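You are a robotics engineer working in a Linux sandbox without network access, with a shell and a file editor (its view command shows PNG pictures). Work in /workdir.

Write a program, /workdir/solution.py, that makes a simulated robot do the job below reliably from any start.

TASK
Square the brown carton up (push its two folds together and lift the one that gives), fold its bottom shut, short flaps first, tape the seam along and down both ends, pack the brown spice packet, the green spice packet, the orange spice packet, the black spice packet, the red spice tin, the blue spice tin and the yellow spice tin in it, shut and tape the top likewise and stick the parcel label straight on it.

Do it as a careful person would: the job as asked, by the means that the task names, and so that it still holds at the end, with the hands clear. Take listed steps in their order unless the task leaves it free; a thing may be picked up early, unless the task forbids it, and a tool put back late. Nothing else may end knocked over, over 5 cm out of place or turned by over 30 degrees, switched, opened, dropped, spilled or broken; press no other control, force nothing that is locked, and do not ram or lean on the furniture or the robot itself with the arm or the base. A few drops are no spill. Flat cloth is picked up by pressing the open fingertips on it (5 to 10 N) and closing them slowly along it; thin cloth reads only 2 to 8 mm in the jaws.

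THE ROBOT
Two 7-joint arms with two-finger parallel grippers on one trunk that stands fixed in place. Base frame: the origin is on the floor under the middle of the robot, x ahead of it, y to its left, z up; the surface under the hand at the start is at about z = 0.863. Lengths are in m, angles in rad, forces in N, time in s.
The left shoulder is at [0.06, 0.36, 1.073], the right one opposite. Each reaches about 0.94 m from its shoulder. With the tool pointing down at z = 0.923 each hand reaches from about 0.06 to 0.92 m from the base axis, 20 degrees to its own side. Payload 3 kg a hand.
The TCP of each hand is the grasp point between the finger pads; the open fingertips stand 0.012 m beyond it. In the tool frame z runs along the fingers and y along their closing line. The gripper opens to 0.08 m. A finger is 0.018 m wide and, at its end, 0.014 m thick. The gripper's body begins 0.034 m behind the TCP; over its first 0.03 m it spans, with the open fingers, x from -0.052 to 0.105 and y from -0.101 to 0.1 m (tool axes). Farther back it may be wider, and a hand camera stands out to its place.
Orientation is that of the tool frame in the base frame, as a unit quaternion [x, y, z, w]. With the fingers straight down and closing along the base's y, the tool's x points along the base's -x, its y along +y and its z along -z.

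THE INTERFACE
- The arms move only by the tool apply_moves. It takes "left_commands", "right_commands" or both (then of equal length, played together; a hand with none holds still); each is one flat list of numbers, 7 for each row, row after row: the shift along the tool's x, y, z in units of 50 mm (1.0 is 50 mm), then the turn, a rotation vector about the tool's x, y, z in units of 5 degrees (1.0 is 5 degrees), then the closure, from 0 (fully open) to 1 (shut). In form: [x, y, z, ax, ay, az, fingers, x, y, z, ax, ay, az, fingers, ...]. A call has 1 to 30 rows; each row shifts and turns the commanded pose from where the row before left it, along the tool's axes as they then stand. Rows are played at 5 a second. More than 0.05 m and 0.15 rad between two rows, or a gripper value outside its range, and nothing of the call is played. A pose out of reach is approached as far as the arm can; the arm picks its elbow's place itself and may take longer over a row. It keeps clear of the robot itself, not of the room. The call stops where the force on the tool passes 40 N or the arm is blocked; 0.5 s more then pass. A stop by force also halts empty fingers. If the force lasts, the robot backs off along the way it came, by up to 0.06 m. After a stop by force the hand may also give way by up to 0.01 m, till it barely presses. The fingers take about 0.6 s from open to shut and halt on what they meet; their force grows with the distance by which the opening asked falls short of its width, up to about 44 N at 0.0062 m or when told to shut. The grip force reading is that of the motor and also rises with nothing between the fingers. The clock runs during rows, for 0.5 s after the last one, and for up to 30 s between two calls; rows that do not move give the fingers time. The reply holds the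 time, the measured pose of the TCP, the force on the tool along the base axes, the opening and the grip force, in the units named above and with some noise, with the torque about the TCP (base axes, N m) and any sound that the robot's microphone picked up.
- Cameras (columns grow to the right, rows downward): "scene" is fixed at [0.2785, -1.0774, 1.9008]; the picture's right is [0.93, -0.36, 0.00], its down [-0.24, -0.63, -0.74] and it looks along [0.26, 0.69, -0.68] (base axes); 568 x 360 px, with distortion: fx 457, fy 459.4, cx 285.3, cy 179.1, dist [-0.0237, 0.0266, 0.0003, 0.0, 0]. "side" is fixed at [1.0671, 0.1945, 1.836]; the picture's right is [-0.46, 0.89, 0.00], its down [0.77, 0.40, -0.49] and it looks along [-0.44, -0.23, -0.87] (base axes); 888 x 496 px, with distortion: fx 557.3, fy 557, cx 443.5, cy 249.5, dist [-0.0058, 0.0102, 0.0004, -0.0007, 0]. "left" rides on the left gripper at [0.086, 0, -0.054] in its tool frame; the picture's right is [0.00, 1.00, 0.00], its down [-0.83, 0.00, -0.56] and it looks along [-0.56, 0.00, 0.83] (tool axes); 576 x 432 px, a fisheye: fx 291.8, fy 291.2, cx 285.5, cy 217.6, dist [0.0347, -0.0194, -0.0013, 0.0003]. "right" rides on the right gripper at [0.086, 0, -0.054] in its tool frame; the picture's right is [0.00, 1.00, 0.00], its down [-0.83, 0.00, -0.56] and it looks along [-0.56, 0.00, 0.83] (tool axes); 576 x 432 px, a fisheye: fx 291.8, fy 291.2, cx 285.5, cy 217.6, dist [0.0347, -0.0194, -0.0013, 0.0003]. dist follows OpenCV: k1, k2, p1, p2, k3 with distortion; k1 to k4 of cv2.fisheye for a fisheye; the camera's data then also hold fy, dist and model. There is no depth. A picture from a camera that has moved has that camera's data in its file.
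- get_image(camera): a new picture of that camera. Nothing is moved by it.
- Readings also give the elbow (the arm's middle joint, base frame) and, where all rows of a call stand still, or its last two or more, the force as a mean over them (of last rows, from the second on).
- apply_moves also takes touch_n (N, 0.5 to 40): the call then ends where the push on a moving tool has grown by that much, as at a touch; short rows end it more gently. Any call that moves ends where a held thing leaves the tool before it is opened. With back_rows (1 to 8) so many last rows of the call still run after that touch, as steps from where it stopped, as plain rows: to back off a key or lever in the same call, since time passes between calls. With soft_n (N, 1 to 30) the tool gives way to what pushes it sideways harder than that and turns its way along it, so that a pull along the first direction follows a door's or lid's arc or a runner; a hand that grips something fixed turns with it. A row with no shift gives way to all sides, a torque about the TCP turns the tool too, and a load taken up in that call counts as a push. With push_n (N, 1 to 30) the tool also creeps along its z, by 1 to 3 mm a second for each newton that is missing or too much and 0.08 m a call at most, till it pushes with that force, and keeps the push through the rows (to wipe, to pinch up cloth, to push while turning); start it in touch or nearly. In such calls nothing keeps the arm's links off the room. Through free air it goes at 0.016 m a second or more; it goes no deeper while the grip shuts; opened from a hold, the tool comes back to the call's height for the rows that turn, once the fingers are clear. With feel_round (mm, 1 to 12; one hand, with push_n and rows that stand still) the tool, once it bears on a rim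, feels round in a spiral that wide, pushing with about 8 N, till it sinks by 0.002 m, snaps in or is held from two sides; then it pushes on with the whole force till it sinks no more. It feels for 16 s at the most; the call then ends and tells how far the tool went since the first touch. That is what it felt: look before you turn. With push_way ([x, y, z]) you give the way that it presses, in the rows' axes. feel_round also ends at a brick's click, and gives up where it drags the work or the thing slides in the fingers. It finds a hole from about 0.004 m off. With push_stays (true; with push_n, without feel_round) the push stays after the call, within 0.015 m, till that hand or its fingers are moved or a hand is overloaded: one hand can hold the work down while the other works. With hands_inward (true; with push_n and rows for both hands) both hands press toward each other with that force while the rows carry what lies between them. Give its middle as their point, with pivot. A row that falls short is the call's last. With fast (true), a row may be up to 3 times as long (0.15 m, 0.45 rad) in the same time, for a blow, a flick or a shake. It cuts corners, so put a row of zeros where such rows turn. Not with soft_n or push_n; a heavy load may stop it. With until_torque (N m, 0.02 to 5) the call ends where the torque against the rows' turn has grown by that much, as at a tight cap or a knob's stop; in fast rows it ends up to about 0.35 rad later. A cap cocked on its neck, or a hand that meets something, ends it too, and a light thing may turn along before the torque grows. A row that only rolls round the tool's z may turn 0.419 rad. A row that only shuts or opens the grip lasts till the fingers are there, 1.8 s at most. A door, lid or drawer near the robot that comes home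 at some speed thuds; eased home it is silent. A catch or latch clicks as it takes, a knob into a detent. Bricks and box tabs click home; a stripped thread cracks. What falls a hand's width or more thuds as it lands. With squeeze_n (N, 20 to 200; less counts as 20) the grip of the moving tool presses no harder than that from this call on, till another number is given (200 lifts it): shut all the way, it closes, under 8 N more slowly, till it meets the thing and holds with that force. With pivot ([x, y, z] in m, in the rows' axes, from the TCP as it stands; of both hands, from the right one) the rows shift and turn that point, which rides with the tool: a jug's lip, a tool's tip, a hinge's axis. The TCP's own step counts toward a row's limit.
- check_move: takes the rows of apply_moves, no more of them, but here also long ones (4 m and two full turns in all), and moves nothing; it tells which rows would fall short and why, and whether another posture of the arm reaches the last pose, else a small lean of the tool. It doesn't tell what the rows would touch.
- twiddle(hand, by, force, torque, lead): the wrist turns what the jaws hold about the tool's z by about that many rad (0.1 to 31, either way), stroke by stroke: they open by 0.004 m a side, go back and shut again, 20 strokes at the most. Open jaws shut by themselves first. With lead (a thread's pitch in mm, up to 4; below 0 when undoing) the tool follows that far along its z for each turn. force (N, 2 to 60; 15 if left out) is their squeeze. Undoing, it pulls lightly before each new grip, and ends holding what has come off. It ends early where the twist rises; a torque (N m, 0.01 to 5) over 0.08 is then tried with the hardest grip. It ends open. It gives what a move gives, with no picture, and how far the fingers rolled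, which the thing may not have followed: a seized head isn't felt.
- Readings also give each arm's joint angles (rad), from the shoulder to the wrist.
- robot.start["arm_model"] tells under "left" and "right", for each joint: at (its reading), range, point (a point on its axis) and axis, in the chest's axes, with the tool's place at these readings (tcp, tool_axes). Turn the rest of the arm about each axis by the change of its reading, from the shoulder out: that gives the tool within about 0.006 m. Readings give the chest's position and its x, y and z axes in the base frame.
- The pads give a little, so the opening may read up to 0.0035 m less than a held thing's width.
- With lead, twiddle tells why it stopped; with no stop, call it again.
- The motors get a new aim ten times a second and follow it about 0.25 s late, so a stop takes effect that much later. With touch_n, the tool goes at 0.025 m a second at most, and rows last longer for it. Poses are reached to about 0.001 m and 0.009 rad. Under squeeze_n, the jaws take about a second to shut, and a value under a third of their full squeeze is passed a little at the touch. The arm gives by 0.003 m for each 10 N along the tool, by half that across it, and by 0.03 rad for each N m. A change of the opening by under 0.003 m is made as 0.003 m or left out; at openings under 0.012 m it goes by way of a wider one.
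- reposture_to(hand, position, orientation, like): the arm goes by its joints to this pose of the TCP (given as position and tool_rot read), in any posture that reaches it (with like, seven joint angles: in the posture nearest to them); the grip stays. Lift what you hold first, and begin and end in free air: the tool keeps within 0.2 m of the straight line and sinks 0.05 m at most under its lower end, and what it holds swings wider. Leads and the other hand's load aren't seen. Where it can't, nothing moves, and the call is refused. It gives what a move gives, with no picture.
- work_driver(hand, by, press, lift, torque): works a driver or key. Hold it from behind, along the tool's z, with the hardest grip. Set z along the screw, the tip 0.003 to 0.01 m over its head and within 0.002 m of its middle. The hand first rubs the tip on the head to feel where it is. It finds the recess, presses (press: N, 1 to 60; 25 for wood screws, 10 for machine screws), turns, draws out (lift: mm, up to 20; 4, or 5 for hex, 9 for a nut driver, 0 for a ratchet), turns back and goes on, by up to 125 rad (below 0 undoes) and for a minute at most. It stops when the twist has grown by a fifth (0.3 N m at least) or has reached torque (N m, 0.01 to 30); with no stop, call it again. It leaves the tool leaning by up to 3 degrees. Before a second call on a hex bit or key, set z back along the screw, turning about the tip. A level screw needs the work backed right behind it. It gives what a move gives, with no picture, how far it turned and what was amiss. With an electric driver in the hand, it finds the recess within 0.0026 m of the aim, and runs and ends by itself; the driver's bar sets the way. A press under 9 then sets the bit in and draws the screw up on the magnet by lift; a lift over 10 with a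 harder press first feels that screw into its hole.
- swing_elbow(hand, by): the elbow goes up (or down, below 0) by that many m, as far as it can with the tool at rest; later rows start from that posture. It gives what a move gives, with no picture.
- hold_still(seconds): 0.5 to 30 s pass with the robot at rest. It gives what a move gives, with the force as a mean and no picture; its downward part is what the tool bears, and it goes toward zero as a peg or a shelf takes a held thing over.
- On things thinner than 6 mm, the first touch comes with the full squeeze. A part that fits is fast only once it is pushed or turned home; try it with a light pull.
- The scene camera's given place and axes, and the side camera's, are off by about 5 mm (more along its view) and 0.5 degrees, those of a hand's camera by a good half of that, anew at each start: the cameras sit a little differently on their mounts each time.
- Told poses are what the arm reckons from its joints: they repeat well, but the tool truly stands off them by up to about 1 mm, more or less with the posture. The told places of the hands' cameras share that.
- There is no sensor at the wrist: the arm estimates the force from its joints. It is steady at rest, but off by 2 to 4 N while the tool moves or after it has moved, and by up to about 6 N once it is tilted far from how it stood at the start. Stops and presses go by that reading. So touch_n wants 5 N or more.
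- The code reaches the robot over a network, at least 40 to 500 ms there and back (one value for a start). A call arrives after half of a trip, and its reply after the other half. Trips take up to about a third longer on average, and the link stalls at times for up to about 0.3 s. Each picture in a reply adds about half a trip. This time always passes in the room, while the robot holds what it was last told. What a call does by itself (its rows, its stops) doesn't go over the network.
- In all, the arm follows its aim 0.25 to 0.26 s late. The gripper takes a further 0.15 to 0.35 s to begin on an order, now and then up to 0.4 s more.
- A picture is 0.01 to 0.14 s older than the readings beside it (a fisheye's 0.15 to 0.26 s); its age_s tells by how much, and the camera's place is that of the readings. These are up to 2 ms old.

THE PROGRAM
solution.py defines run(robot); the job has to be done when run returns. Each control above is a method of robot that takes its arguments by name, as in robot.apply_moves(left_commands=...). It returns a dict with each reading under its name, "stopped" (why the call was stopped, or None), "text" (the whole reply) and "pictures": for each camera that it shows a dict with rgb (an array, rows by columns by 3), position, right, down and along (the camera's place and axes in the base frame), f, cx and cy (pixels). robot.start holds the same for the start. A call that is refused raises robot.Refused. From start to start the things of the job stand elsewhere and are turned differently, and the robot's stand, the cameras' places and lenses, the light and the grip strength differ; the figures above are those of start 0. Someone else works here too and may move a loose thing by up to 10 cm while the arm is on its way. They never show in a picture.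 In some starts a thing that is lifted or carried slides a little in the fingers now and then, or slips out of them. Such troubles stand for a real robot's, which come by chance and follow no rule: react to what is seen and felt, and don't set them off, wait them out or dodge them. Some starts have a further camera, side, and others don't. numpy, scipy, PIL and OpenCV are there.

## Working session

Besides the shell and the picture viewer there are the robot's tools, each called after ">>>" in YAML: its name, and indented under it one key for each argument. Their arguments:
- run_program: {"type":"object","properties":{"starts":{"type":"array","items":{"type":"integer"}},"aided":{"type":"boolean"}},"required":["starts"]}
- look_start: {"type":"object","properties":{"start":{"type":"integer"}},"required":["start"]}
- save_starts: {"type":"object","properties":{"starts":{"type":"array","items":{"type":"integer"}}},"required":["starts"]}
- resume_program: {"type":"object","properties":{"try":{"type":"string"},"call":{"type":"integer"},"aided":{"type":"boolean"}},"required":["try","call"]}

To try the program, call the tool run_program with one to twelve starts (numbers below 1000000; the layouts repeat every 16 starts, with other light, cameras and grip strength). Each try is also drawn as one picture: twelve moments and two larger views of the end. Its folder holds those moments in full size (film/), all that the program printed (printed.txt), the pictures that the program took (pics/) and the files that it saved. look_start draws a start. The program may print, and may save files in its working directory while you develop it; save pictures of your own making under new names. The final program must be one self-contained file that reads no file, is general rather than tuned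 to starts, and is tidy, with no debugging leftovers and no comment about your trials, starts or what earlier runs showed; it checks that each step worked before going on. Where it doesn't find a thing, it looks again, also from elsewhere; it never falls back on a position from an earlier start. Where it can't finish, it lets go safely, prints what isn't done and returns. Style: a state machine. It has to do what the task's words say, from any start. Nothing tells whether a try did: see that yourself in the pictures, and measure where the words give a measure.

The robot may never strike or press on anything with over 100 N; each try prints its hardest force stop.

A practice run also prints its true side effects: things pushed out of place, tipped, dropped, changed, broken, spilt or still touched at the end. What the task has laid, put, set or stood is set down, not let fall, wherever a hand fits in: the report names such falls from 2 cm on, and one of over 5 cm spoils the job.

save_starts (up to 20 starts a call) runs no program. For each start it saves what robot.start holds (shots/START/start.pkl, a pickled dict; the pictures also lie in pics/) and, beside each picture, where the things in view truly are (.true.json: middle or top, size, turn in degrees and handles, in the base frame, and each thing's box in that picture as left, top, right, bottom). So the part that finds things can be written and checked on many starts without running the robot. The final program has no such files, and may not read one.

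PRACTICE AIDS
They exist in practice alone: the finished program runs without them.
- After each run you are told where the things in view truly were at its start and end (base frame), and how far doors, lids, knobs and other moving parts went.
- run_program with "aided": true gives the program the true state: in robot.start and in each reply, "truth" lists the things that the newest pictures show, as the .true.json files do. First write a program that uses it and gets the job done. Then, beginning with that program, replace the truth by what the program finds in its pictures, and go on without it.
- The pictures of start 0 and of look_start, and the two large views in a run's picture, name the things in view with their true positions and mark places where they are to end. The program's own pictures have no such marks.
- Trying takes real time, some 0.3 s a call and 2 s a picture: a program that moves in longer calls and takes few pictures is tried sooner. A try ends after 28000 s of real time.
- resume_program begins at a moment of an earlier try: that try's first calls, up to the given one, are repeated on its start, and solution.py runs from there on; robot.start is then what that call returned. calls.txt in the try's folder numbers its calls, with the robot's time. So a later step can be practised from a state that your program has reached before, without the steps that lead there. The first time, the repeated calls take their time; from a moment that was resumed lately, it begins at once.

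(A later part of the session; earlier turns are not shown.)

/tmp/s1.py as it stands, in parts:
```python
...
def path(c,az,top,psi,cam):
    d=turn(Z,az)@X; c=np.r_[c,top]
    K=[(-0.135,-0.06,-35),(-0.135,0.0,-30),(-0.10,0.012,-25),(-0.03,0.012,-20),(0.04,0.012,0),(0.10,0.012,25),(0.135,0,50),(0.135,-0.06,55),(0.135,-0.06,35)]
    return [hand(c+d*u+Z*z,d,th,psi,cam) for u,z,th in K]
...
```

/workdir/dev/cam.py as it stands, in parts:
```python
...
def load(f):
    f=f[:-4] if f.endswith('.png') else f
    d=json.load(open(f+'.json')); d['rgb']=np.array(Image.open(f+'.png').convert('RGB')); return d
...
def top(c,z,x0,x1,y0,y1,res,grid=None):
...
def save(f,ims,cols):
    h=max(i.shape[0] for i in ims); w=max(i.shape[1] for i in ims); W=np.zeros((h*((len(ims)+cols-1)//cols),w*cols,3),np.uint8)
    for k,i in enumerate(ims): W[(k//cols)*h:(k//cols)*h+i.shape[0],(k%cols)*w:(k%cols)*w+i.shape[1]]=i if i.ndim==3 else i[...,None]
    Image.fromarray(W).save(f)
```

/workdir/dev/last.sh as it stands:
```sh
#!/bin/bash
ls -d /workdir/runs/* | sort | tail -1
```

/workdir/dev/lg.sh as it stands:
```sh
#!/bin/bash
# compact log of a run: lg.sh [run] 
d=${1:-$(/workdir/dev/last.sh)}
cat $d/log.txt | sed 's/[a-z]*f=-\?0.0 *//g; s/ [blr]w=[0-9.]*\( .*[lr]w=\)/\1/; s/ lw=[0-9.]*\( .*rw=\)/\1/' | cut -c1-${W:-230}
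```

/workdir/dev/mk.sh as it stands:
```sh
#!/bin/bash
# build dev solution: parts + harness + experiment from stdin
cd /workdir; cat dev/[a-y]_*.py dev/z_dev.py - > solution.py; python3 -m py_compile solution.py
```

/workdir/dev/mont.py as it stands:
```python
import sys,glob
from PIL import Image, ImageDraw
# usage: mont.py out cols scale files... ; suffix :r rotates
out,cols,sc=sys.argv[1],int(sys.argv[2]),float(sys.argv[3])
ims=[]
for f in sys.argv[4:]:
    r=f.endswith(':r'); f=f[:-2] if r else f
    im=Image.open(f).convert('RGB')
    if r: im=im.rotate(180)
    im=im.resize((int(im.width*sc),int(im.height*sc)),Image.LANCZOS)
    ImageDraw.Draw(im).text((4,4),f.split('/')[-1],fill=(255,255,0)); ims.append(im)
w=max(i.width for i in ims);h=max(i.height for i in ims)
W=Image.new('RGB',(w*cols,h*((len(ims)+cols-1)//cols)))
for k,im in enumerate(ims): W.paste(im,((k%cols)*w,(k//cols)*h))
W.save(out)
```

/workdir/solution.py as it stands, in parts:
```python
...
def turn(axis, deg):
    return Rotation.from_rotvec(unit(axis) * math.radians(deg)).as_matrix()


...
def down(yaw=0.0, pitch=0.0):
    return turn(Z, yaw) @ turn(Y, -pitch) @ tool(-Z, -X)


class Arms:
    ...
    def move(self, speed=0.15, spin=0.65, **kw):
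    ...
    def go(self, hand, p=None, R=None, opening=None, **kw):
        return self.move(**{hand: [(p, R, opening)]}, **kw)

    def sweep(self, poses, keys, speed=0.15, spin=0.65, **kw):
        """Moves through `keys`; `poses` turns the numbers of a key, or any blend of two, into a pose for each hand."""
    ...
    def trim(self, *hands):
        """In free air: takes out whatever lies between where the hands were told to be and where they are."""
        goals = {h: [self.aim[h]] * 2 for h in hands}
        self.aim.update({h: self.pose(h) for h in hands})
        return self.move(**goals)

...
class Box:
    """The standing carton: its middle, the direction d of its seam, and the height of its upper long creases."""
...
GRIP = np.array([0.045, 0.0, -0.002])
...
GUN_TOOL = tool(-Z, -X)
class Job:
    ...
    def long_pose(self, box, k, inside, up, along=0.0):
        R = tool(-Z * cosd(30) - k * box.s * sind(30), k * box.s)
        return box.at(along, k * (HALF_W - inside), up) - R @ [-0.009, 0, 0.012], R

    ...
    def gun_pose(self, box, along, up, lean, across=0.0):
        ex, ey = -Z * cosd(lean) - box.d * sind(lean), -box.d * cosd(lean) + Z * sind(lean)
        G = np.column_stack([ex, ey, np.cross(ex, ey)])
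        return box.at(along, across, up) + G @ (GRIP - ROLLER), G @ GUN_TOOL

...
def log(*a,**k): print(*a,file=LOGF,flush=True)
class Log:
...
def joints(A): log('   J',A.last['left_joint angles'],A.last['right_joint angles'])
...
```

View /workdir/v/m.png

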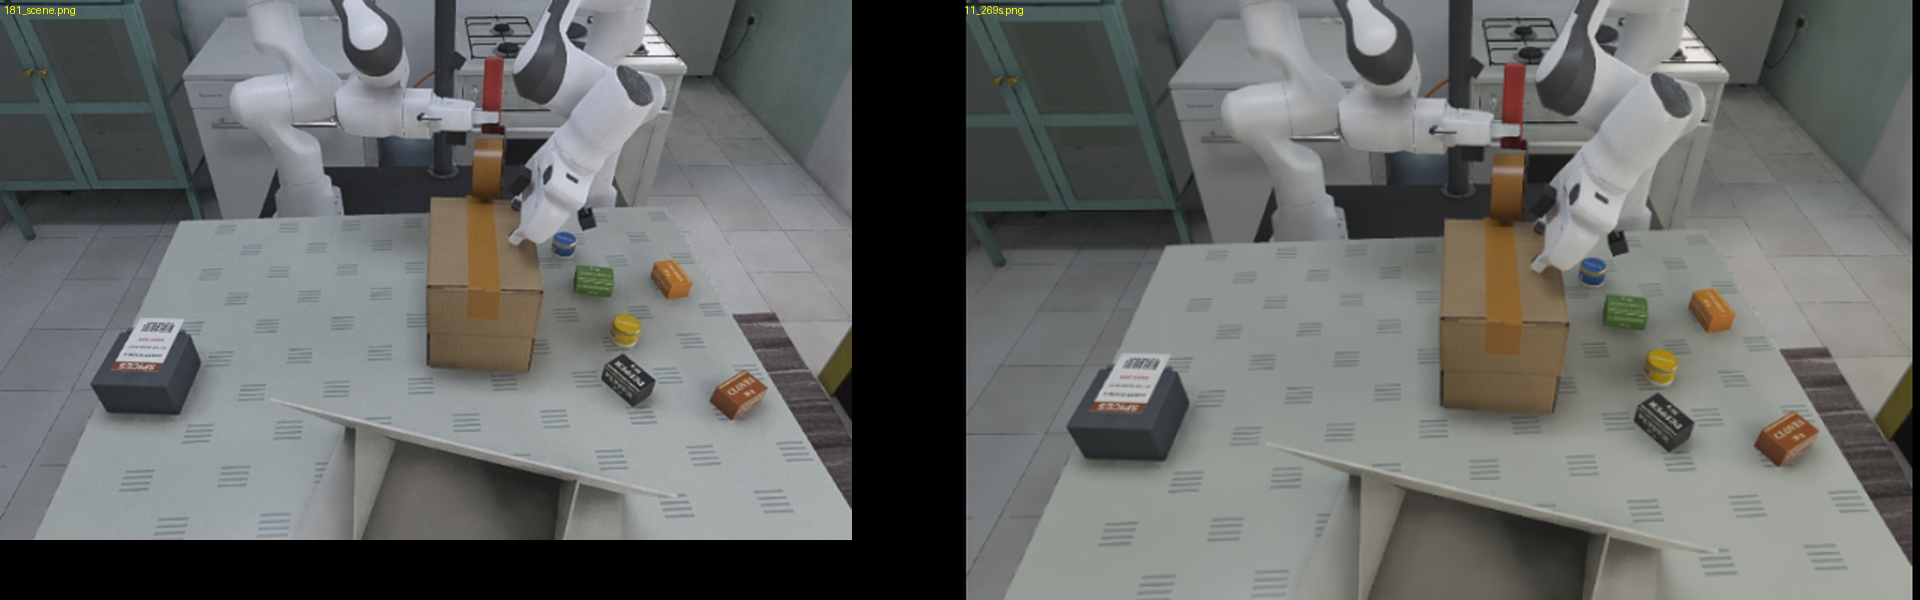

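```bash
cd /workdir; grep -h -B3 -A1 snap runs/022_start12/log.txt runs/027_start12/log.txt | cut -c1-200; sed -n '/^def run/,$p' runs/022_start12/solution.py; dev/mk.sh <<'E'
def run(robot):
    r=Log(robot); j=Job(r); A=j.arms; A.grip['right']=1.0
    box=Box((0.532,0.0315),170.9,0.187)
    def roll(keys, **kw):
        return A.sweep(lambda along, up, lean: {"right": j.gun_pose(box, along, up, lean)}, keys, **kw)
    p0=np.array((0.129, -0.06, 18)); p1=np.array((0.16, -0.06, 40)); p2=np.array((0.17, 0.05, 40))
    A.aim['right']=j.gun_pose(box,*p0)
    keys=[p0+(p1-p0)*t for t in np.linspace(0,1,8)]+[p1+(p2-p1)*t for t in np.linspace(0,1,12)[1:]]
    for a,b in zip(keys,keys[1:]):
        log(b); roll([a,b],speed=0.05)
        if "snap" in A.last["text"]:
            break
    joints(A)
    roll([b, (0.17, b[1], b[2]), (0.18, 0.05, 40)])
    r.get_image(camera='scene')
    G=turn(Z,-3.3); o=np.array([0.465,-0.3454,0.892])
    g=o+G@GRIP; R=G@GUN_TOOL
    A.move(right=[j.gun_pose(box, 0.15, 0.1, 70),([0.45,-0.2,1.25],j.gun_pose(box, 0, 0, 90)[1]),([0.5,-0.33,1.2],R),(g+[0,0,0.03],R)])
    A.trim('right'); A.go('right',g+[0,0,0.001],speed=0.04)
    A.move(right=[(None,None,0.05)]*3+[(g+[0,0,0.15],R)])
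    r.get_image(camera='right')
    A.move(left=[j.long_pose(box,1,0.04,0.06,0.03),([0.40,0.15,1.15],down()),([0.30,0.07,1.05],down())])
    r.get_image(camera='left')
    r.get_image(camera='scene')
E
```

```text
#9 hold_still t256 L(0.4990,0.1069,1.0667) F(-0.6,-3.0,1.1) o0.0091 R(0.5613,0.0048,1.2478) F(1.3,-3.9,-6.7) o0.0220 C(0.467,-0.056,0.999) y-20 t90 bbf=90.3 bw=92.3 fbf=90.4 lbf=94.2 rbf=91.2  
   tq [0.22, -0.27, 0.2] [('red tape gun', [0.567, 0.001, 1.192], 160.0, 90)] [0.124, -0.168, 0.342, 2.196, 2.056, 0.89, 1.14]
#10 img scene C(0.467,-0.056,0.999) y-20 t90 bbf=90.3 bw=92.3 fbf=90.4 lbf=94.2 rbf=91.2
#11  t263 R(0.3951,0.0650,1.2276) F(-2.3,-4.4,15.1) o0.0283 C(0.509,-0.055,0.999) y-8 t90 bbf=90.3 bw=92.3 fbf=90.4 lbf=94.2 lw=87.7  heard: rip, rip, rip, snap
#12  t269 R(0.2501,0.1188,1.1857) F(1.2,-3.0,-5.9) o0.0245 C(0.512,-0.056,0.999) y-8 t90 bbf=90.3 bw=92.3 fbf=90.4 lbf=94.2 lw=87.7  
--
#26 hold_still t228 L(0.4618,0.0419,1.0660) F(-3.5,0.1,15.2) o0.0395 R(0.7152,-0.0029,1.2461) F(11.5,-6.0,3.5) o0.0238 C(0.515,-0.054,0.999) y-9 t90 bbf=90.3 bw=92.2 fbf=90.3 lbf=90.0 lw=87.8  
#27  t228 R(0.7152,-0.0029,1.2461) F(11.5,-6.0,3.5) o0.0238 C(0.515,-0.054,0.999) y-9 t90 bbf=90.3 bw=92.2 fbf=90.3 lbf=90.0 lw=87.8  
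#28  t231 R(0.6150,0.0128,1.2427) F(16.9,-5.3,-6.4) o0.0374 C(0.513,-0.054,1.001) y-9 t90 bbf=90.3 bw=92.2 fbf=90.3 lbf=90.0 lw=87.8  heard: rip
#29  t236 L(0.5140,0.1097,1.0545) F(-0.1,-1.6,-0.2) o0.0801 C(0.235,0.006,0.999) y-22 t90 bbf=89.8 bw=92.2 rbf=89.7 rtf=0.0 rw=87.8  heard: snap, thud
#30  t238 L(0.5140,0.1101,1.0061) F(-1.9,-1.5,-1.0) o0.0801 C(0.235,0.006,0.999) y-22 t90 bbf=89.8 bw=92.2 rbf=89.7 rtf=0.0 rw=87.8  
def run(robot):
    robot=Log(robot); J=Job(robot); A=J.arms; A.grip['right']=1.0
    box=Box((0.5005,0.0237),160,0.187)
    P=lambda a,u,l: J.gun_pose(box,a,u,l)
    def rep():
        r=robot.hold_still(seconds=0.5); log('   tq',r['right_torque'],[ (t['name'],t['centre'],t.get('yaw'),t.get('tilt')) for t in robot.now if 'tape' in t['name']],r['right_joint angles'])
    A.move(right=[P(0.0,0.0125,-10)],speed=0.04)
    A.move(left=[J.hold_pose(box,0.03)],speed=0.04); rep()
    robot.get_image(camera='left')
    def side(up,al=0.03):
        p,R=J.long_pose(box,1,0.025,up); return p+al*box.d,R
    A.move(left=[(*side(0.04,0.06),0.01),side(0.02)])
    A.move(left=[side(-0.002)],speed=0.03); rep()
    A.move(right=[P(0.05,0.0125,15),P(0.11,0.0125,55)],speed=0.05); rep()
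    robot.get_image(camera='scene')
    A.move(right=[P(0.121+0.010*sind(g),0.002+0.0105*cosd(g),55) for g in (0,30,60,90)],speed=0.03); rep()
    for u in (-0.02,-0.055):
        A.move(right=[P(0.131,u,55)],speed=0.03); rep()
    robot.get_image(camera='scene')
    for l in (45,40,35,30):
        A.move(right=[P(0.131,-0.055,l)],speed=0.03); rep()
    A.move(right=[P(0.16,-0.055,30)],speed=0.03); rep()
    robot.get_image(camera='scene')
```

>>> resume_program:
  try: "runs/031_start12"
  call: 137
  aided: true

```text
start 12: the program ran to its end; ended at 307 s after 28 calls; force stops 0; side effects: none; picture: runs/033_start12/film.png
truly, at the start (base frame, m): brown carton middle [0.602, 0.064, 0.865], turned -101.0 degrees; spice packet middle [0.744, 0.444, 0.882], turned 120.0 degrees; brown carton inside top [0.558, 0.072, 0.951], turned -101.0 degrees; spice packet middle [0.47, 0.273, 0.882], turned -100.0 degrees; spice packet middle [0.468, 0.425, 0.882], turned 10.0 degrees; spice packet middle [0.712, 0.275, 0.882], turned -146.0 degrees; spice tin middle [0.392, 0.135, 0.882], turned -170.0 degrees; spice tin middle [0.362, 0.234, 0.882], turned -122.0 degrees; spice tin middle [0.604, 0.298, 0.882], turned -111.0 degrees; parcel label middle [0.671, -0.505, 0.938], turned -93.0 degrees; brown carton back top flap middle [0.663, -0.12, 0.875], turned to 0.0 degrees (shut 90.0, open 0.0); brown carton back wall middle [0.571, -0.103, 0.875], turned to 178.0 degrees (shut 90.0, open 0.0); brown carton right top flap middle [0.653, -0.154, 0.868], turned to -0.0 degrees (shut 90.0, open 0.0); brown carton front top flap middle [0.694, 0.047, 0.865], turned to 0.0 degrees (shut 90.0, open 0.0); brown carton back bottom flap middle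 [0.479, -0.086, 0.875], turned to 0.0 degrees (shut 90.0, open 0.0); brown carton left top flap middle [0.697, 0.082, 0.872], turned to 0.0 degrees (shut 90.0, open 0.0)
truly, at the end (base frame, m): brown carton middle [0.524, -0.054, 0.999], turned -8.0 degrees; spice packet middle [0.744, 0.444, 0.882], turned 120.0 degrees; brown carton inside top [0.537, 0.032, 1.044], turned -8.0 degrees; spice packet middle [0.47, 0.273, 0.882], turned -100.0 degrees; spice packet middle [0.468, 0.425, 0.882], turned 10.0 degrees; spice packet middle [0.712, 0.275, 0.882], turned -146.0 degrees; spice tin middle [0.392, 0.135, 0.882], turned -170.0 degrees; spice tin middle [0.362, 0.234, 0.882], turned -122.0 degrees; spice tin middle [0.604, 0.298, 0.882], turned -111.0 degrees; parcel label middle [0.671, -0.505, 0.938], turned -93.0 degrees; brown carton left wall middle [0.417, 0.049, 0.999], turned to 89.2 degrees (shut 90.0, open 0.0); brown carton left bottom flap middle [0.46, 0.043, 1.046], turned to 90.0 degrees (shut 90.0, open 0.0); red tape gun middle [0.563, -0.334, 0.892], turned -3.0 degrees; brown carton left top flap middle [0.417, 0.049, 0.91], turned to 0.0 degrees (shut 90.0, open 0.0); brown carton front bottom flap middle [0.53, -0.011, 1.05], turned to 90.2 degrees (shut 90.0, open 0.0); brown carton back bottom flap middle [0.545, 0.075, 1.05], turned to 90.3 degrees (shut 90.0, open 0.0)
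truly, parts that move: brown carton back top flap turns from 90 (shut) to 0 (open) degrees: 0 at the start, 0 to 0 on the way, 0 at the end; brown carton back wall turns from 90 (shut) to 0 (open) degrees: 178 at the start, 90.8 to 178 on the way, 90.8 at the end; brown carton right top flap turns from 90 (shut) to 0 (open) degrees: -0 at the start, -0 to -0 on the way, -0 at the end; brown carton front top flap turns from 90 (shut) to 0 (open) degrees: 0 at the start, 0 to 0 on the way, 0 at the end; brown carton back bottom flap turns from 90 (shut) to 0 (open) degrees: 0 at the start, 0 to 90.3 on the way, 90.3 at the end; brown carton left top flap turns from 90 (shut) to 0 (open) degrees: 0 at the start, 0 to 0 on the way, 0 at the end; brown carton left bottom flap turns from 90 (shut) to 0 (open) degrees: 90 at the start, 90 to 90 on the way, 90 at the end; brown carton front bottom flap turns from 90 (shut) to 0 (open) degrees: 90.2 at the start, 90.2 to 90.3 on the way, 90.2 at the end
```

```bash
cd /workdir; W=200 dev/lg.sh | sed 's/C(0.*[0-9]  */ /' | head -60; ls runs/033_start12/pics; python3 dev/mont.py v/m.png 2 1.5 runs/033_start12/pics/*left.png:r runs/033_start12/pics/*right.png:r $(ls runs/033_start12/pics/*scene.png | tail -1)
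```

```text
[ 0.13342857 -0.06       21.14285714]
#1  t267 R(0.3579,0.0642,1.1865) F(-9.3,-1.5,9.6) o0.0248  
[ 0.13785714 -0.06       24.28571429]
#2  t268 R(0.3462,0.0639,1.1799) F(-4.8,-2.7,-0.1) o0.0245  
[ 0.14228571 -0.06       27.42857143]
#3  t270 R(0.3331,0.0655,1.1736) F(0.6,-3.0,-6.2) o0.0234  
[ 0.14671429 -0.06       30.57142857]
#4  t271 R(0.3191,0.0678,1.1700) F(2.4,-3.4,-6.5) o0.0231  
[ 0.15114286 -0.06       33.71428571]
#5  t272 R(0.3050,0.0701,1.1664) F(0.0,-4.0,-6.5) o0.0231  
[ 0.15557143 -0.06       36.85714286]
#6  t273 R(0.2911,0.0720,1.1616) F(0.5,-2.6,-5.4) o0.0231  
[ 0.16 -0.06 40.  ]
#7  t275 R(0.2772,0.0739,1.1557) F(-0.1,-3.9,-7.1) o0.0231  
[ 0.16090909 -0.05       40.        ]
#8  t276 R(0.2771,0.0747,1.1662) F(1.9,-2.9,-5.5) o0.0231  
[ 1.61818182e-01 -4.00000000e-02  4.00000000e+01]
#9  t277 R(0.2754,0.0745,1.1768) F(0.3,-3.3,-6.8) o0.0231  
[ 1.62727273e-01 -3.00000000e-02  4.00000000e+01]
#10  t278 R(0.2754,0.0747,1.1865) F(2.4,-3.5,-5.8) o0.0231  
[ 1.63636364e-01 -2.00000000e-02  4.00000000e+01]
#11  t279 R(0.2738,0.0749,1.1967) F(1.1,-3.4,-5.7) o0.0231  
[ 1.64545455e-01 -1.00000000e-02  4.00000000e+01]
#12  t280 R(0.2734,0.0756,1.2065) F(0.9,-4.8,-5.9) o0.0231  
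[ 0.16545455  0.         40.        ]
#13  t282 R(0.2724,0.0752,1.2168) F(2.2,-3.0,-5.9) o0.0231  
[1.66363636e-01 1.00000000e-02 4.00000000e+01]
#14  t283 R(0.2719,0.0748,1.2265) F(2.8,-3.5,-5.7) o0.0231  
[1.67272727e-01 2.00000000e-02 4.00000000e+01]
#15  t284 R(0.2707,0.0753,1.2362) F(0.4,-2.7,-5.3) o0.0231  
[1.68181818e-01 3.00000000e-02 4.00000000e+01]
#16  t285 R(0.2707,0.0753,1.2469) F(0.9,-3.1,-7.1) o0.0231  
[ 0.16909091  0.04       40.        ]
#17  t286 R(0.2691,0.0758,1.2568) F(1.8,-3.3,-6.5) o0.0231  heard: snap
   J [0.077, -0.113, 0.302, 2.265, 0.679, 0.972, -1.73] [0.4, -0.794, 0.569, 2.627, 2.325, 0.789, 0.415]
#18  t287 R(0.2584,0.0773,1.2671) F(1.3,-1.7,-6.1) o0.0231  
#19 img scene  lw=89.2
#20  t294 R(0.4981,-0.3188,1.2043) F(0.1,0.4,-3.9) o0.0220  
#21  t297 R(0.5122,-0.3472,0.9203) F(-1.3,0.6,-5.2) o0.0220  
#22  t298 R(0.5104,-0.3479,0.9195) F(0.8,-0.2,-3.9) o0.0220  
#23  t299 R(0.5099,-0.3479,0.8921) F(-0.4,0.4,-1.4) o0.0220  
#24  t302 R(0.5097,-0.3480,1.0396) F(-0.7,1.2,0.7) o0.0500  
#25 img right  rbf=90.0
#26  t307 L(0.2963,0.0721,1.0417) F(-1.0,-1.1,-1.4) o0.0801  
#27 img left  lw=89.2
#28 img scene  lw=89.2
204_scene.json
204_scene.png
210_right.json
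210_right.png
213_left.json
213_left.png
214_scene.json
214_scene.pngTraceback (most recent call last):
  File "/workdir/dev/mont.py", line 8, in <module>
    im=Image.open(f).convert('RGB')
       ~~~~~~~~~~^^^
    fp = builtins.open(filename, "rb")
FileNotFoundError: [Errno 2] No such file or directory: 'runs/033_start12/pics/*left.png'
```

View /workdir/v/m.png

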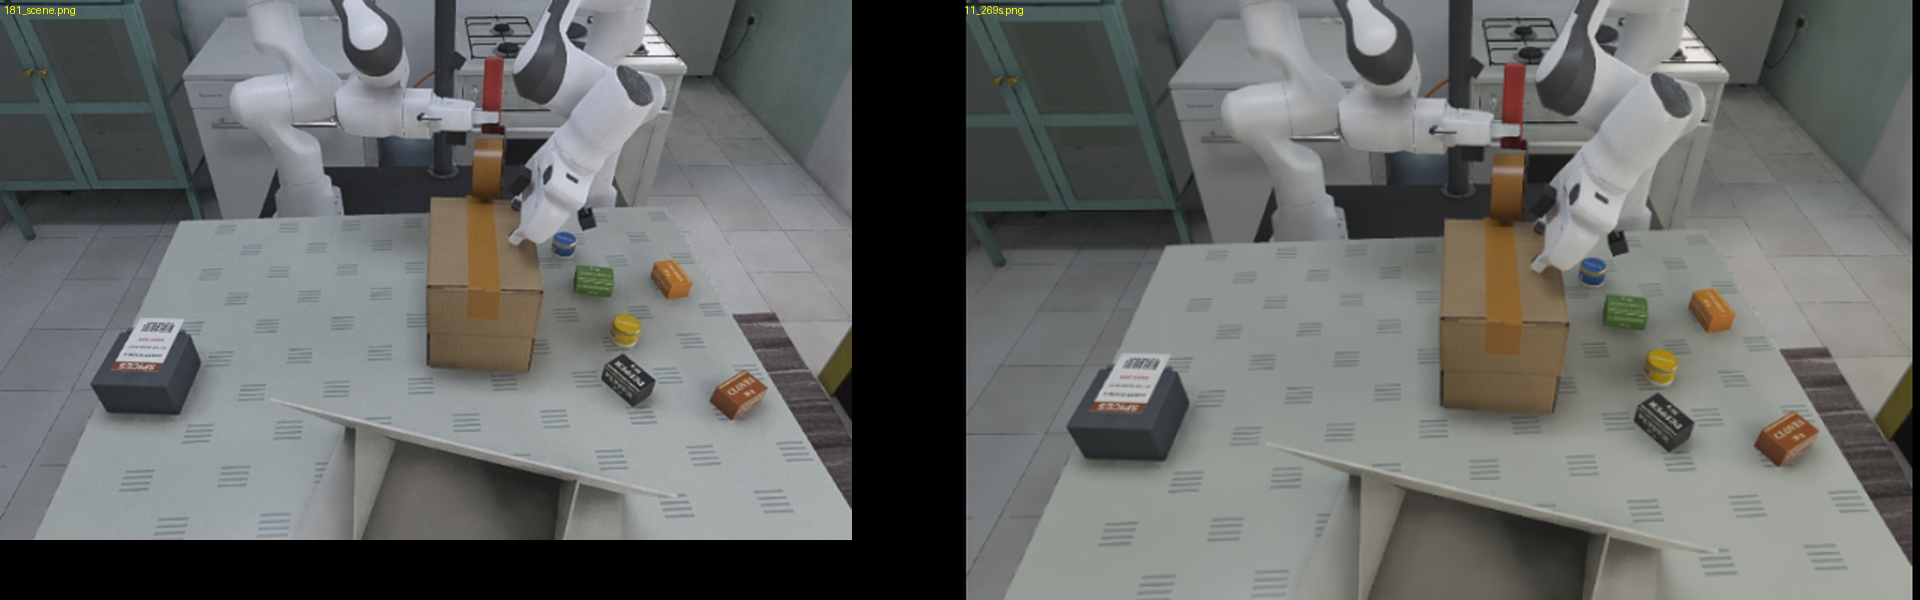

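```bash
cd /workdir; P=runs/033_start12/pics; python3 dev/mont.py v/m.png 2 1.5 $P/213_left.png:r $P/210_right.png:r $P/214_scene.png $P/204_scene.png
```

```text
(no output)
```

View /workdir/v/m.png

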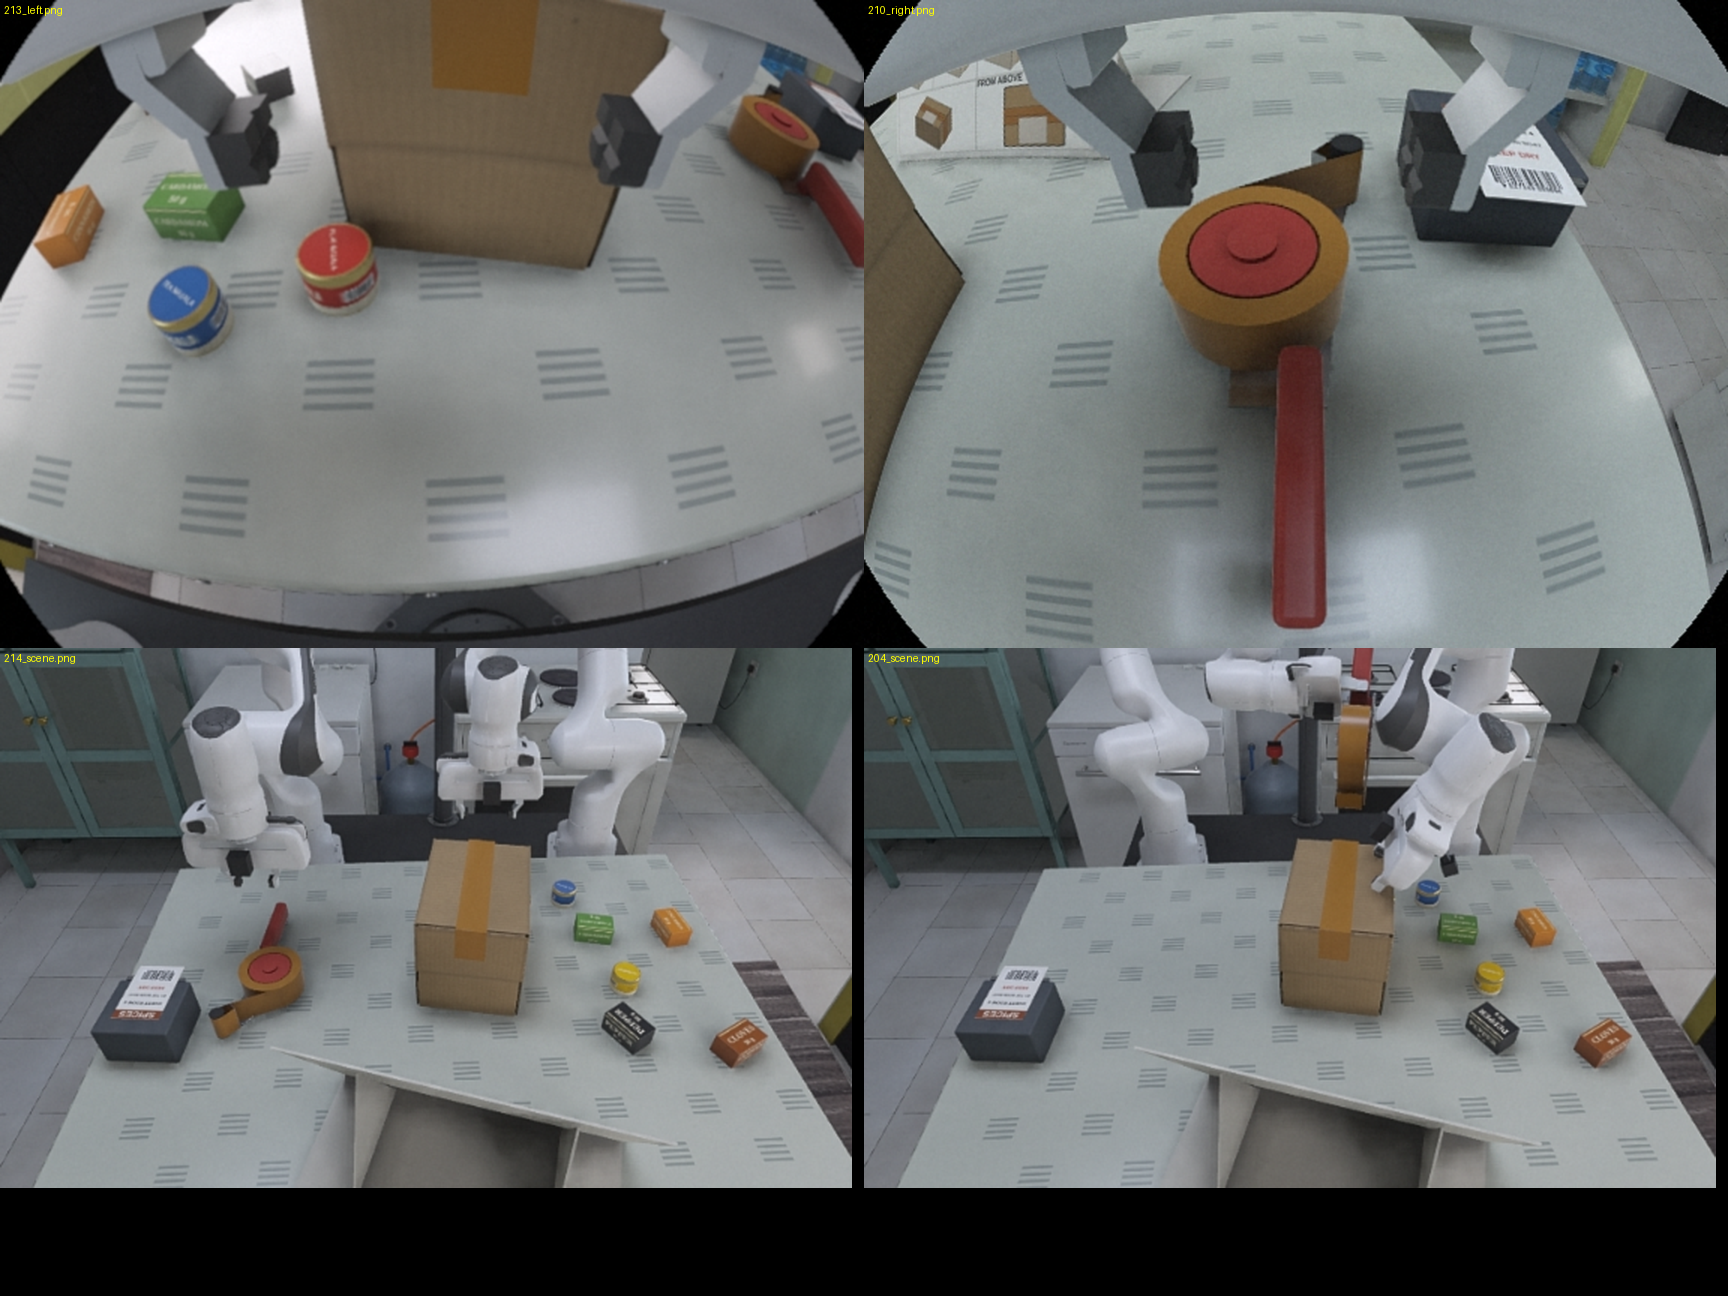

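```bash
cd /workdir
cat dev/cam.py; cat dev/kin.py; cat dev/sum.py | head -40; ls shots/3 shots/3/pics
```

```text
import json, numpy as np, cv2
from PIL import Image
def load(f):
    f=f[:-4] if f.endswith('.png') else f
    d=json.load(open(f+'.json')); d['rgb']=np.array(Image.open(f+'.png').convert('RGB')); return d
def project(c,P):
    P=np.asarray(P,float); d=P-np.array(c['position'])
    x,y,z=d@np.array(c['right']),d@np.array(c['down']),d@np.array(c['along'])
    k=c['dist']
    if c['model']=='fisheye':
        r=np.hypot(x,y); th=np.arctan2(r,z); t2=th*th
        s=th*(1+t2*(k[0]+t2*(k[1]+t2*(k[2]+t2*k[3]))))/np.maximum(r,1e-9); u,v=x*s,y*s; ok=th<1.12
    else:
        ok=z>0.02; z=np.maximum(z,0.02); a,b=x/z,y/z; r2=a*a+b*b; ok&=r2<1.5
        s=1+r2*(k[0]+r2*(k[1]+r2*k[4])); u=a*s+2*k[2]*a*b+k[3]*(r2+2*a*a); v=b*s+k[2]*(r2+2*b*b)+2*k[3]*a*b
    return np.stack([np.where(ok,u*c['f']+c['cx'],-99),np.where(ok,v*c['fy']+c['cy'],-99)],-1)
def ray(c,uv):
    p=np.array(uv,float).reshape(-1,1,2); K=np.array([[c['f'],0,c['cx']],[0,c['fy'],c['cy']],[0,0,1]])
    q=(cv2.fisheye.undistortPoints(p,K,np.array(c['dist'],float)) if c['model']=='fisheye' else cv2.undistortPoints(p,K,np.array(c['dist'],float))).reshape(-1,2)
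    d=q[:,:1]*np.array(c['right'])+q[:,1:]*np.array(c['down'])+np.array(c['along']); return d/np.linalg.norm(d,axis=1,keepdims=True)
def plane(c,o,a,b,na,nb,res):
    "image with rows along a, columns along b, from origin o"
    i,j=np.mgrid[0:na,0:nb]; P=np.array(o)+i[...,None]*res*np.array(a)+j[...,None]*res*np.array(b)
    m=project(c,P).astype(np.float32); return cv2.remap(c['rgb'],m[...,0],m[...,1],cv2.INTER_CUBIC)
def top(c,z,x0,x1,y0,y1,res,grid=None):
    im=plane(c,[x1,y1,z],[-1,0,0],[0,-1,0],int(round((x1-x0)/res)),int(round((y1-y0)/res)),res).copy()
    if grid:
        o=im.copy()
        for x in np.arange(np.ceil(x0/grid),x1/grid)*grid:
            r=int(round((x1-x)/res)); cv2.line(o,(0,r),(im.shape[1],r),(0,255,255),1); cv2.putText(im,'%.2f'%x,(0,r-2),0,0.35,(255,0,0)); cv2.putText(o,'%.2f'%x,(0,r-2),0,0.35,(255,0,0))
        for y in np.arange(np.ceil(y0/grid),y1/grid)*grid:
            r=int(round((y1-y)/res)); cv2.line(o,(r,0),(r,im.shape[0]),(0,255,255),1); cv2.putText(im,'%.2f'%y,(r+1,10),0,0.35,(255,0,0)); cv2.putText(o,'%.2f'%y,(r+1,10),0,0.35,(255,0,0))
        im=cv2.addWeighted(im,0.7,o,0.3,0)
    return im
def save(f,ims,cols):
    h=max(i.shape[0] for i in ims); w=max(i.shape[1] for i in ims); W=np.zeros((h*((len(ims)+cols-1)//cols),w*cols,3),np.uint8)
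    for k,i in enumerate(ims): W[(k//cols)*h:(k//cols)*h+i.shape[0],(k%cols)*w:(k%cols)*w+i.shape[1]]=i if i.ndim==3 else i[...,None]
    Image.fromarray(W).save(f)
import pickle,numpy as np,math
from scipy.spatial.transform import Rotation as Ro
_s=pickle.load(open('/workdir/shots/12/start.pkl','rb'))
CH=np.array(_s['chest position'])
def rot(a,t):
    x,y,z=a; c,s=math.cos(t),math.sin(t); C=1-c
    return np.array([[c+x*x*C,x*y*C-z*s,x*z*C+y*s],[y*x*C+z*s,c+y*y*C,y*z*C-x*s],[z*x*C-y*s,z*y*C+x*s,c+z*z*C]])
class Arm:
    def __init__(s,h):
        m=_s['arm_model'][h]; s.at=np.array(m['at']); s.ax=np.array(m['axis']); s.ax/=np.linalg.norm(s.ax,axis=1)[:,None]
        s.pt=np.array(m['point'])+CH; s.tcp=np.array(m['tcp'])+CH; s.R=Ro.from_matrix(np.array(m['tool_axes']).T).as_matrix(); s.rg=np.array(m['range']); s.h=h
    def fk(s,q):
        R=np.eye(3); t=np.zeros(3); P=[];A=[]
        for i in range(7):
            P.append(R@s.pt[i]+t); A.append(R@s.ax[i])
            Q=rot(s.ax[i],q[i]-s.at[i]); t=t+R@(s.pt[i]-Q@s.pt[i]); R=R@Q
        return R@s.tcp+t,R@s.R,np.array(P),np.array(A)
    def ik(s,p,R,q,it=60,pull=0.0):
        q=np.array(q,float); mid=s.rg.mean(1); half=(s.rg[:,1]-s.rg[:,0])/2
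        for k in range(it):
            c,C,P,A=s.fk(q); e=np.r_[p-c,0.3*Ro.from_matrix(R@C.T).as_rotvec()]
            if np.linalg.norm(e)<2e-4 and (pull==0 or k>10): return q,True
            J=np.r_[np.cross(A,c-P).T,0.3*A.T]; Ji=J.T@np.linalg.inv(J@J.T+1e-4*np.eye(6))
            d=Ji@e
            if pull and k<10:
                u=(q-mid)/half; d+=(np.eye(7)-Ji@J)@(-pull*u**7)
            m=np.abs(d).max(); q=np.clip(q+d*min(1,0.4/max(m,1e-9)),s.rg[:,0],s.rg[:,1])
        return q,np.linalg.norm(e)<1e-3
    def margin(s,q): return np.minimum(q-s.rg[:,0],s.rg[:,1]-q).min()
    def sols(s,p,R,n=40,seed=0):
        g=np.random.default_rng(seed); o=[]
        for _ in range(n):
            q,ok=s.ik(p,R,g.uniform(s.rg[:,0],s.rg[:,1]),pull=0.3)
            if ok: o.append(q)
        return sorted(o,key=lambda q:-s.margin(q))
    def show(s,q):
        c,C,P,A=s.fk(q); return 'q=%s m=%.2f elb=%s wr=%s'%(np.round(q,2).tolist(),s.margin(q),np.round(P[3],2).tolist(),np.round(P[4],2).tolist())
ARM={h:Arm(h) for h in('left','right')}
def follow(h,poses,q,pull=0.2):
    a=ARM[h]; o=[]
    for p,R in poses:
        q,ok=a.ik(np.array(p,float),R,q,pull=pull); o.append((q,ok))
    return o
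def balls(h,q):
    "spheres (centre, radius) covering the arm"
    c,C,P,A=ARM[h].fk(q); o=[]
    def seg(p,q,r,n): o.extend((p+(q-p)*t,r) for t in np.linspace(0,1,n))
    seg(P[1]-[0,0,0.25],P[1],0.07,3); seg(P[1],P[2],0.065,5); seg(P[2],P[3],0.065,2)
    f=P[4]-A[4]*np.dot(P[4]-P[3],A[4]); seg(P[3],f,0.062,2); seg(f,P[4],0.058,7)
    w=c-0.207*C[:,2]; seg(P[4],w,0.058,2); seg(w-0.04*C[:,2],c-0.12*C[:,2],0.047,4)
    seg(c+C@[0,-0.075,-0.068],c+C@[0,0.075,-0.068],0.033,5); o.append((c+C@[0.09,0,-0.066],0.026)); o.append((c+C@[-0.04,0,-0.063],0.024)); o.append((c+C@[0,0,-0.01],0.02))
    return np.array([x[0] for x in o]),np.array([x[1] for x in o])
def gap(a,b): return (np.linalg.norm(a[0][:,None]-b[0][None],axis=2)-a[1][:,None]-b[1][None]).min()
import json,pickle,glob,sys
for s in range(16):
    d=pickle.load(open(f'shots/{s}/start.pkl','rb'))
    th={}
    T=None
    for c in d['pictures']:
        t=json.load(open(f'shots/{s}/pics/000_{c}.true.json'))['things']
        if T is None or len(t)>len(T): T=t
    print('==',s,list(d['pictures']),d['left_position'],d['right_position'],d['chest position'], {c:p['rgb'].shape[:2] for c,p in d['pictures'].items()})
    for t in T:
        if 'flap' in t['name'] or 'wall' in t['name']: continue
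        print('   ',t['name'],t.get('centre',t.get('top')),t.get('size'),t.get('yaw'),t.get('foot_top_z'))
shots/3:
pics
start.pkl

shots/3/pics:
000_left.json
000_left.png
000_left.true.json
000_right.json
000_right.png
000_right.true.json
000_scene.json
000_scene.png
000_scene.true.json
000_side.json
000_side.png
000_side.true.json
```

```bash
cd /workdir; cat > dev/lay.py <<'E'
import sys; sys.path.insert(0,'/workdir/dev')
from cam import *
import pickle
def mosaic(s,z=0.863,x0=0.15,x1=1.1,y0=-0.8,y1=0.65,res=0.002):
    acc=None
    ims=[]
    for n in ('left','right'):
        c=load(f'shots/{s}/pics/000_{n}.png')
        ims.append((top(c,z,x0,x1,y0,y1,res),c))
    H,W=ims[0][0].shape[:2]
    yy=y1-np.arange(W)*res
    mid=(ims[0][1]['position'][1]+ims[1][1]['position'][1])/2
    im=np.where((yy>mid)[None,:,None],ims[0][0],ims[1][0]).copy()
    o=im.copy()
    for x in np.arange(0.2,1.1,0.1):
        r=int(round((x1-x)/res)); cv2.line(o,(0,r),(W,r),(0,255,255),1); cv2.putText(im,'%.1f'%x,(0,r-2),0,0.4,(255,255,0)); cv2.putText(o,'%.1f'%x,(0,r-2),0,0.4,(255,255,0))
    for y in np.arange(-0.7,0.65,0.1):
        r=int(round((y1-y)/res)); cv2.line(o,(r,0),(r,H),(0,255,255),1); cv2.putText(im,'%.1f'%y,(r+1,H-4),0,0.4,(255,255,0)); cv2.putText(o,'%.1f'%y,(r+1,H-4),0,0.4,(255,255,0))
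    im=cv2.addWeighted(im,0.75,o,0.25,0); cv2.putText(im,str(s),(30,30),0,1,(255,0,0),2)
    return im
if __name__=='__main__':
    save('v/m.png',[mosaic(int(s)) for s in sys.argv[1:]],2)
E
python3 dev/lay.py 0 1 2 3 4 5; cp v/m.png v/l1.png; python3 dev/lay.py 6 7 8 9 10 11; cp v/m.png v/l2.png;  python3 dev/lay.py 12 13 14 15; cp v/m.png v/l3.png
```

```text
(no output)
```

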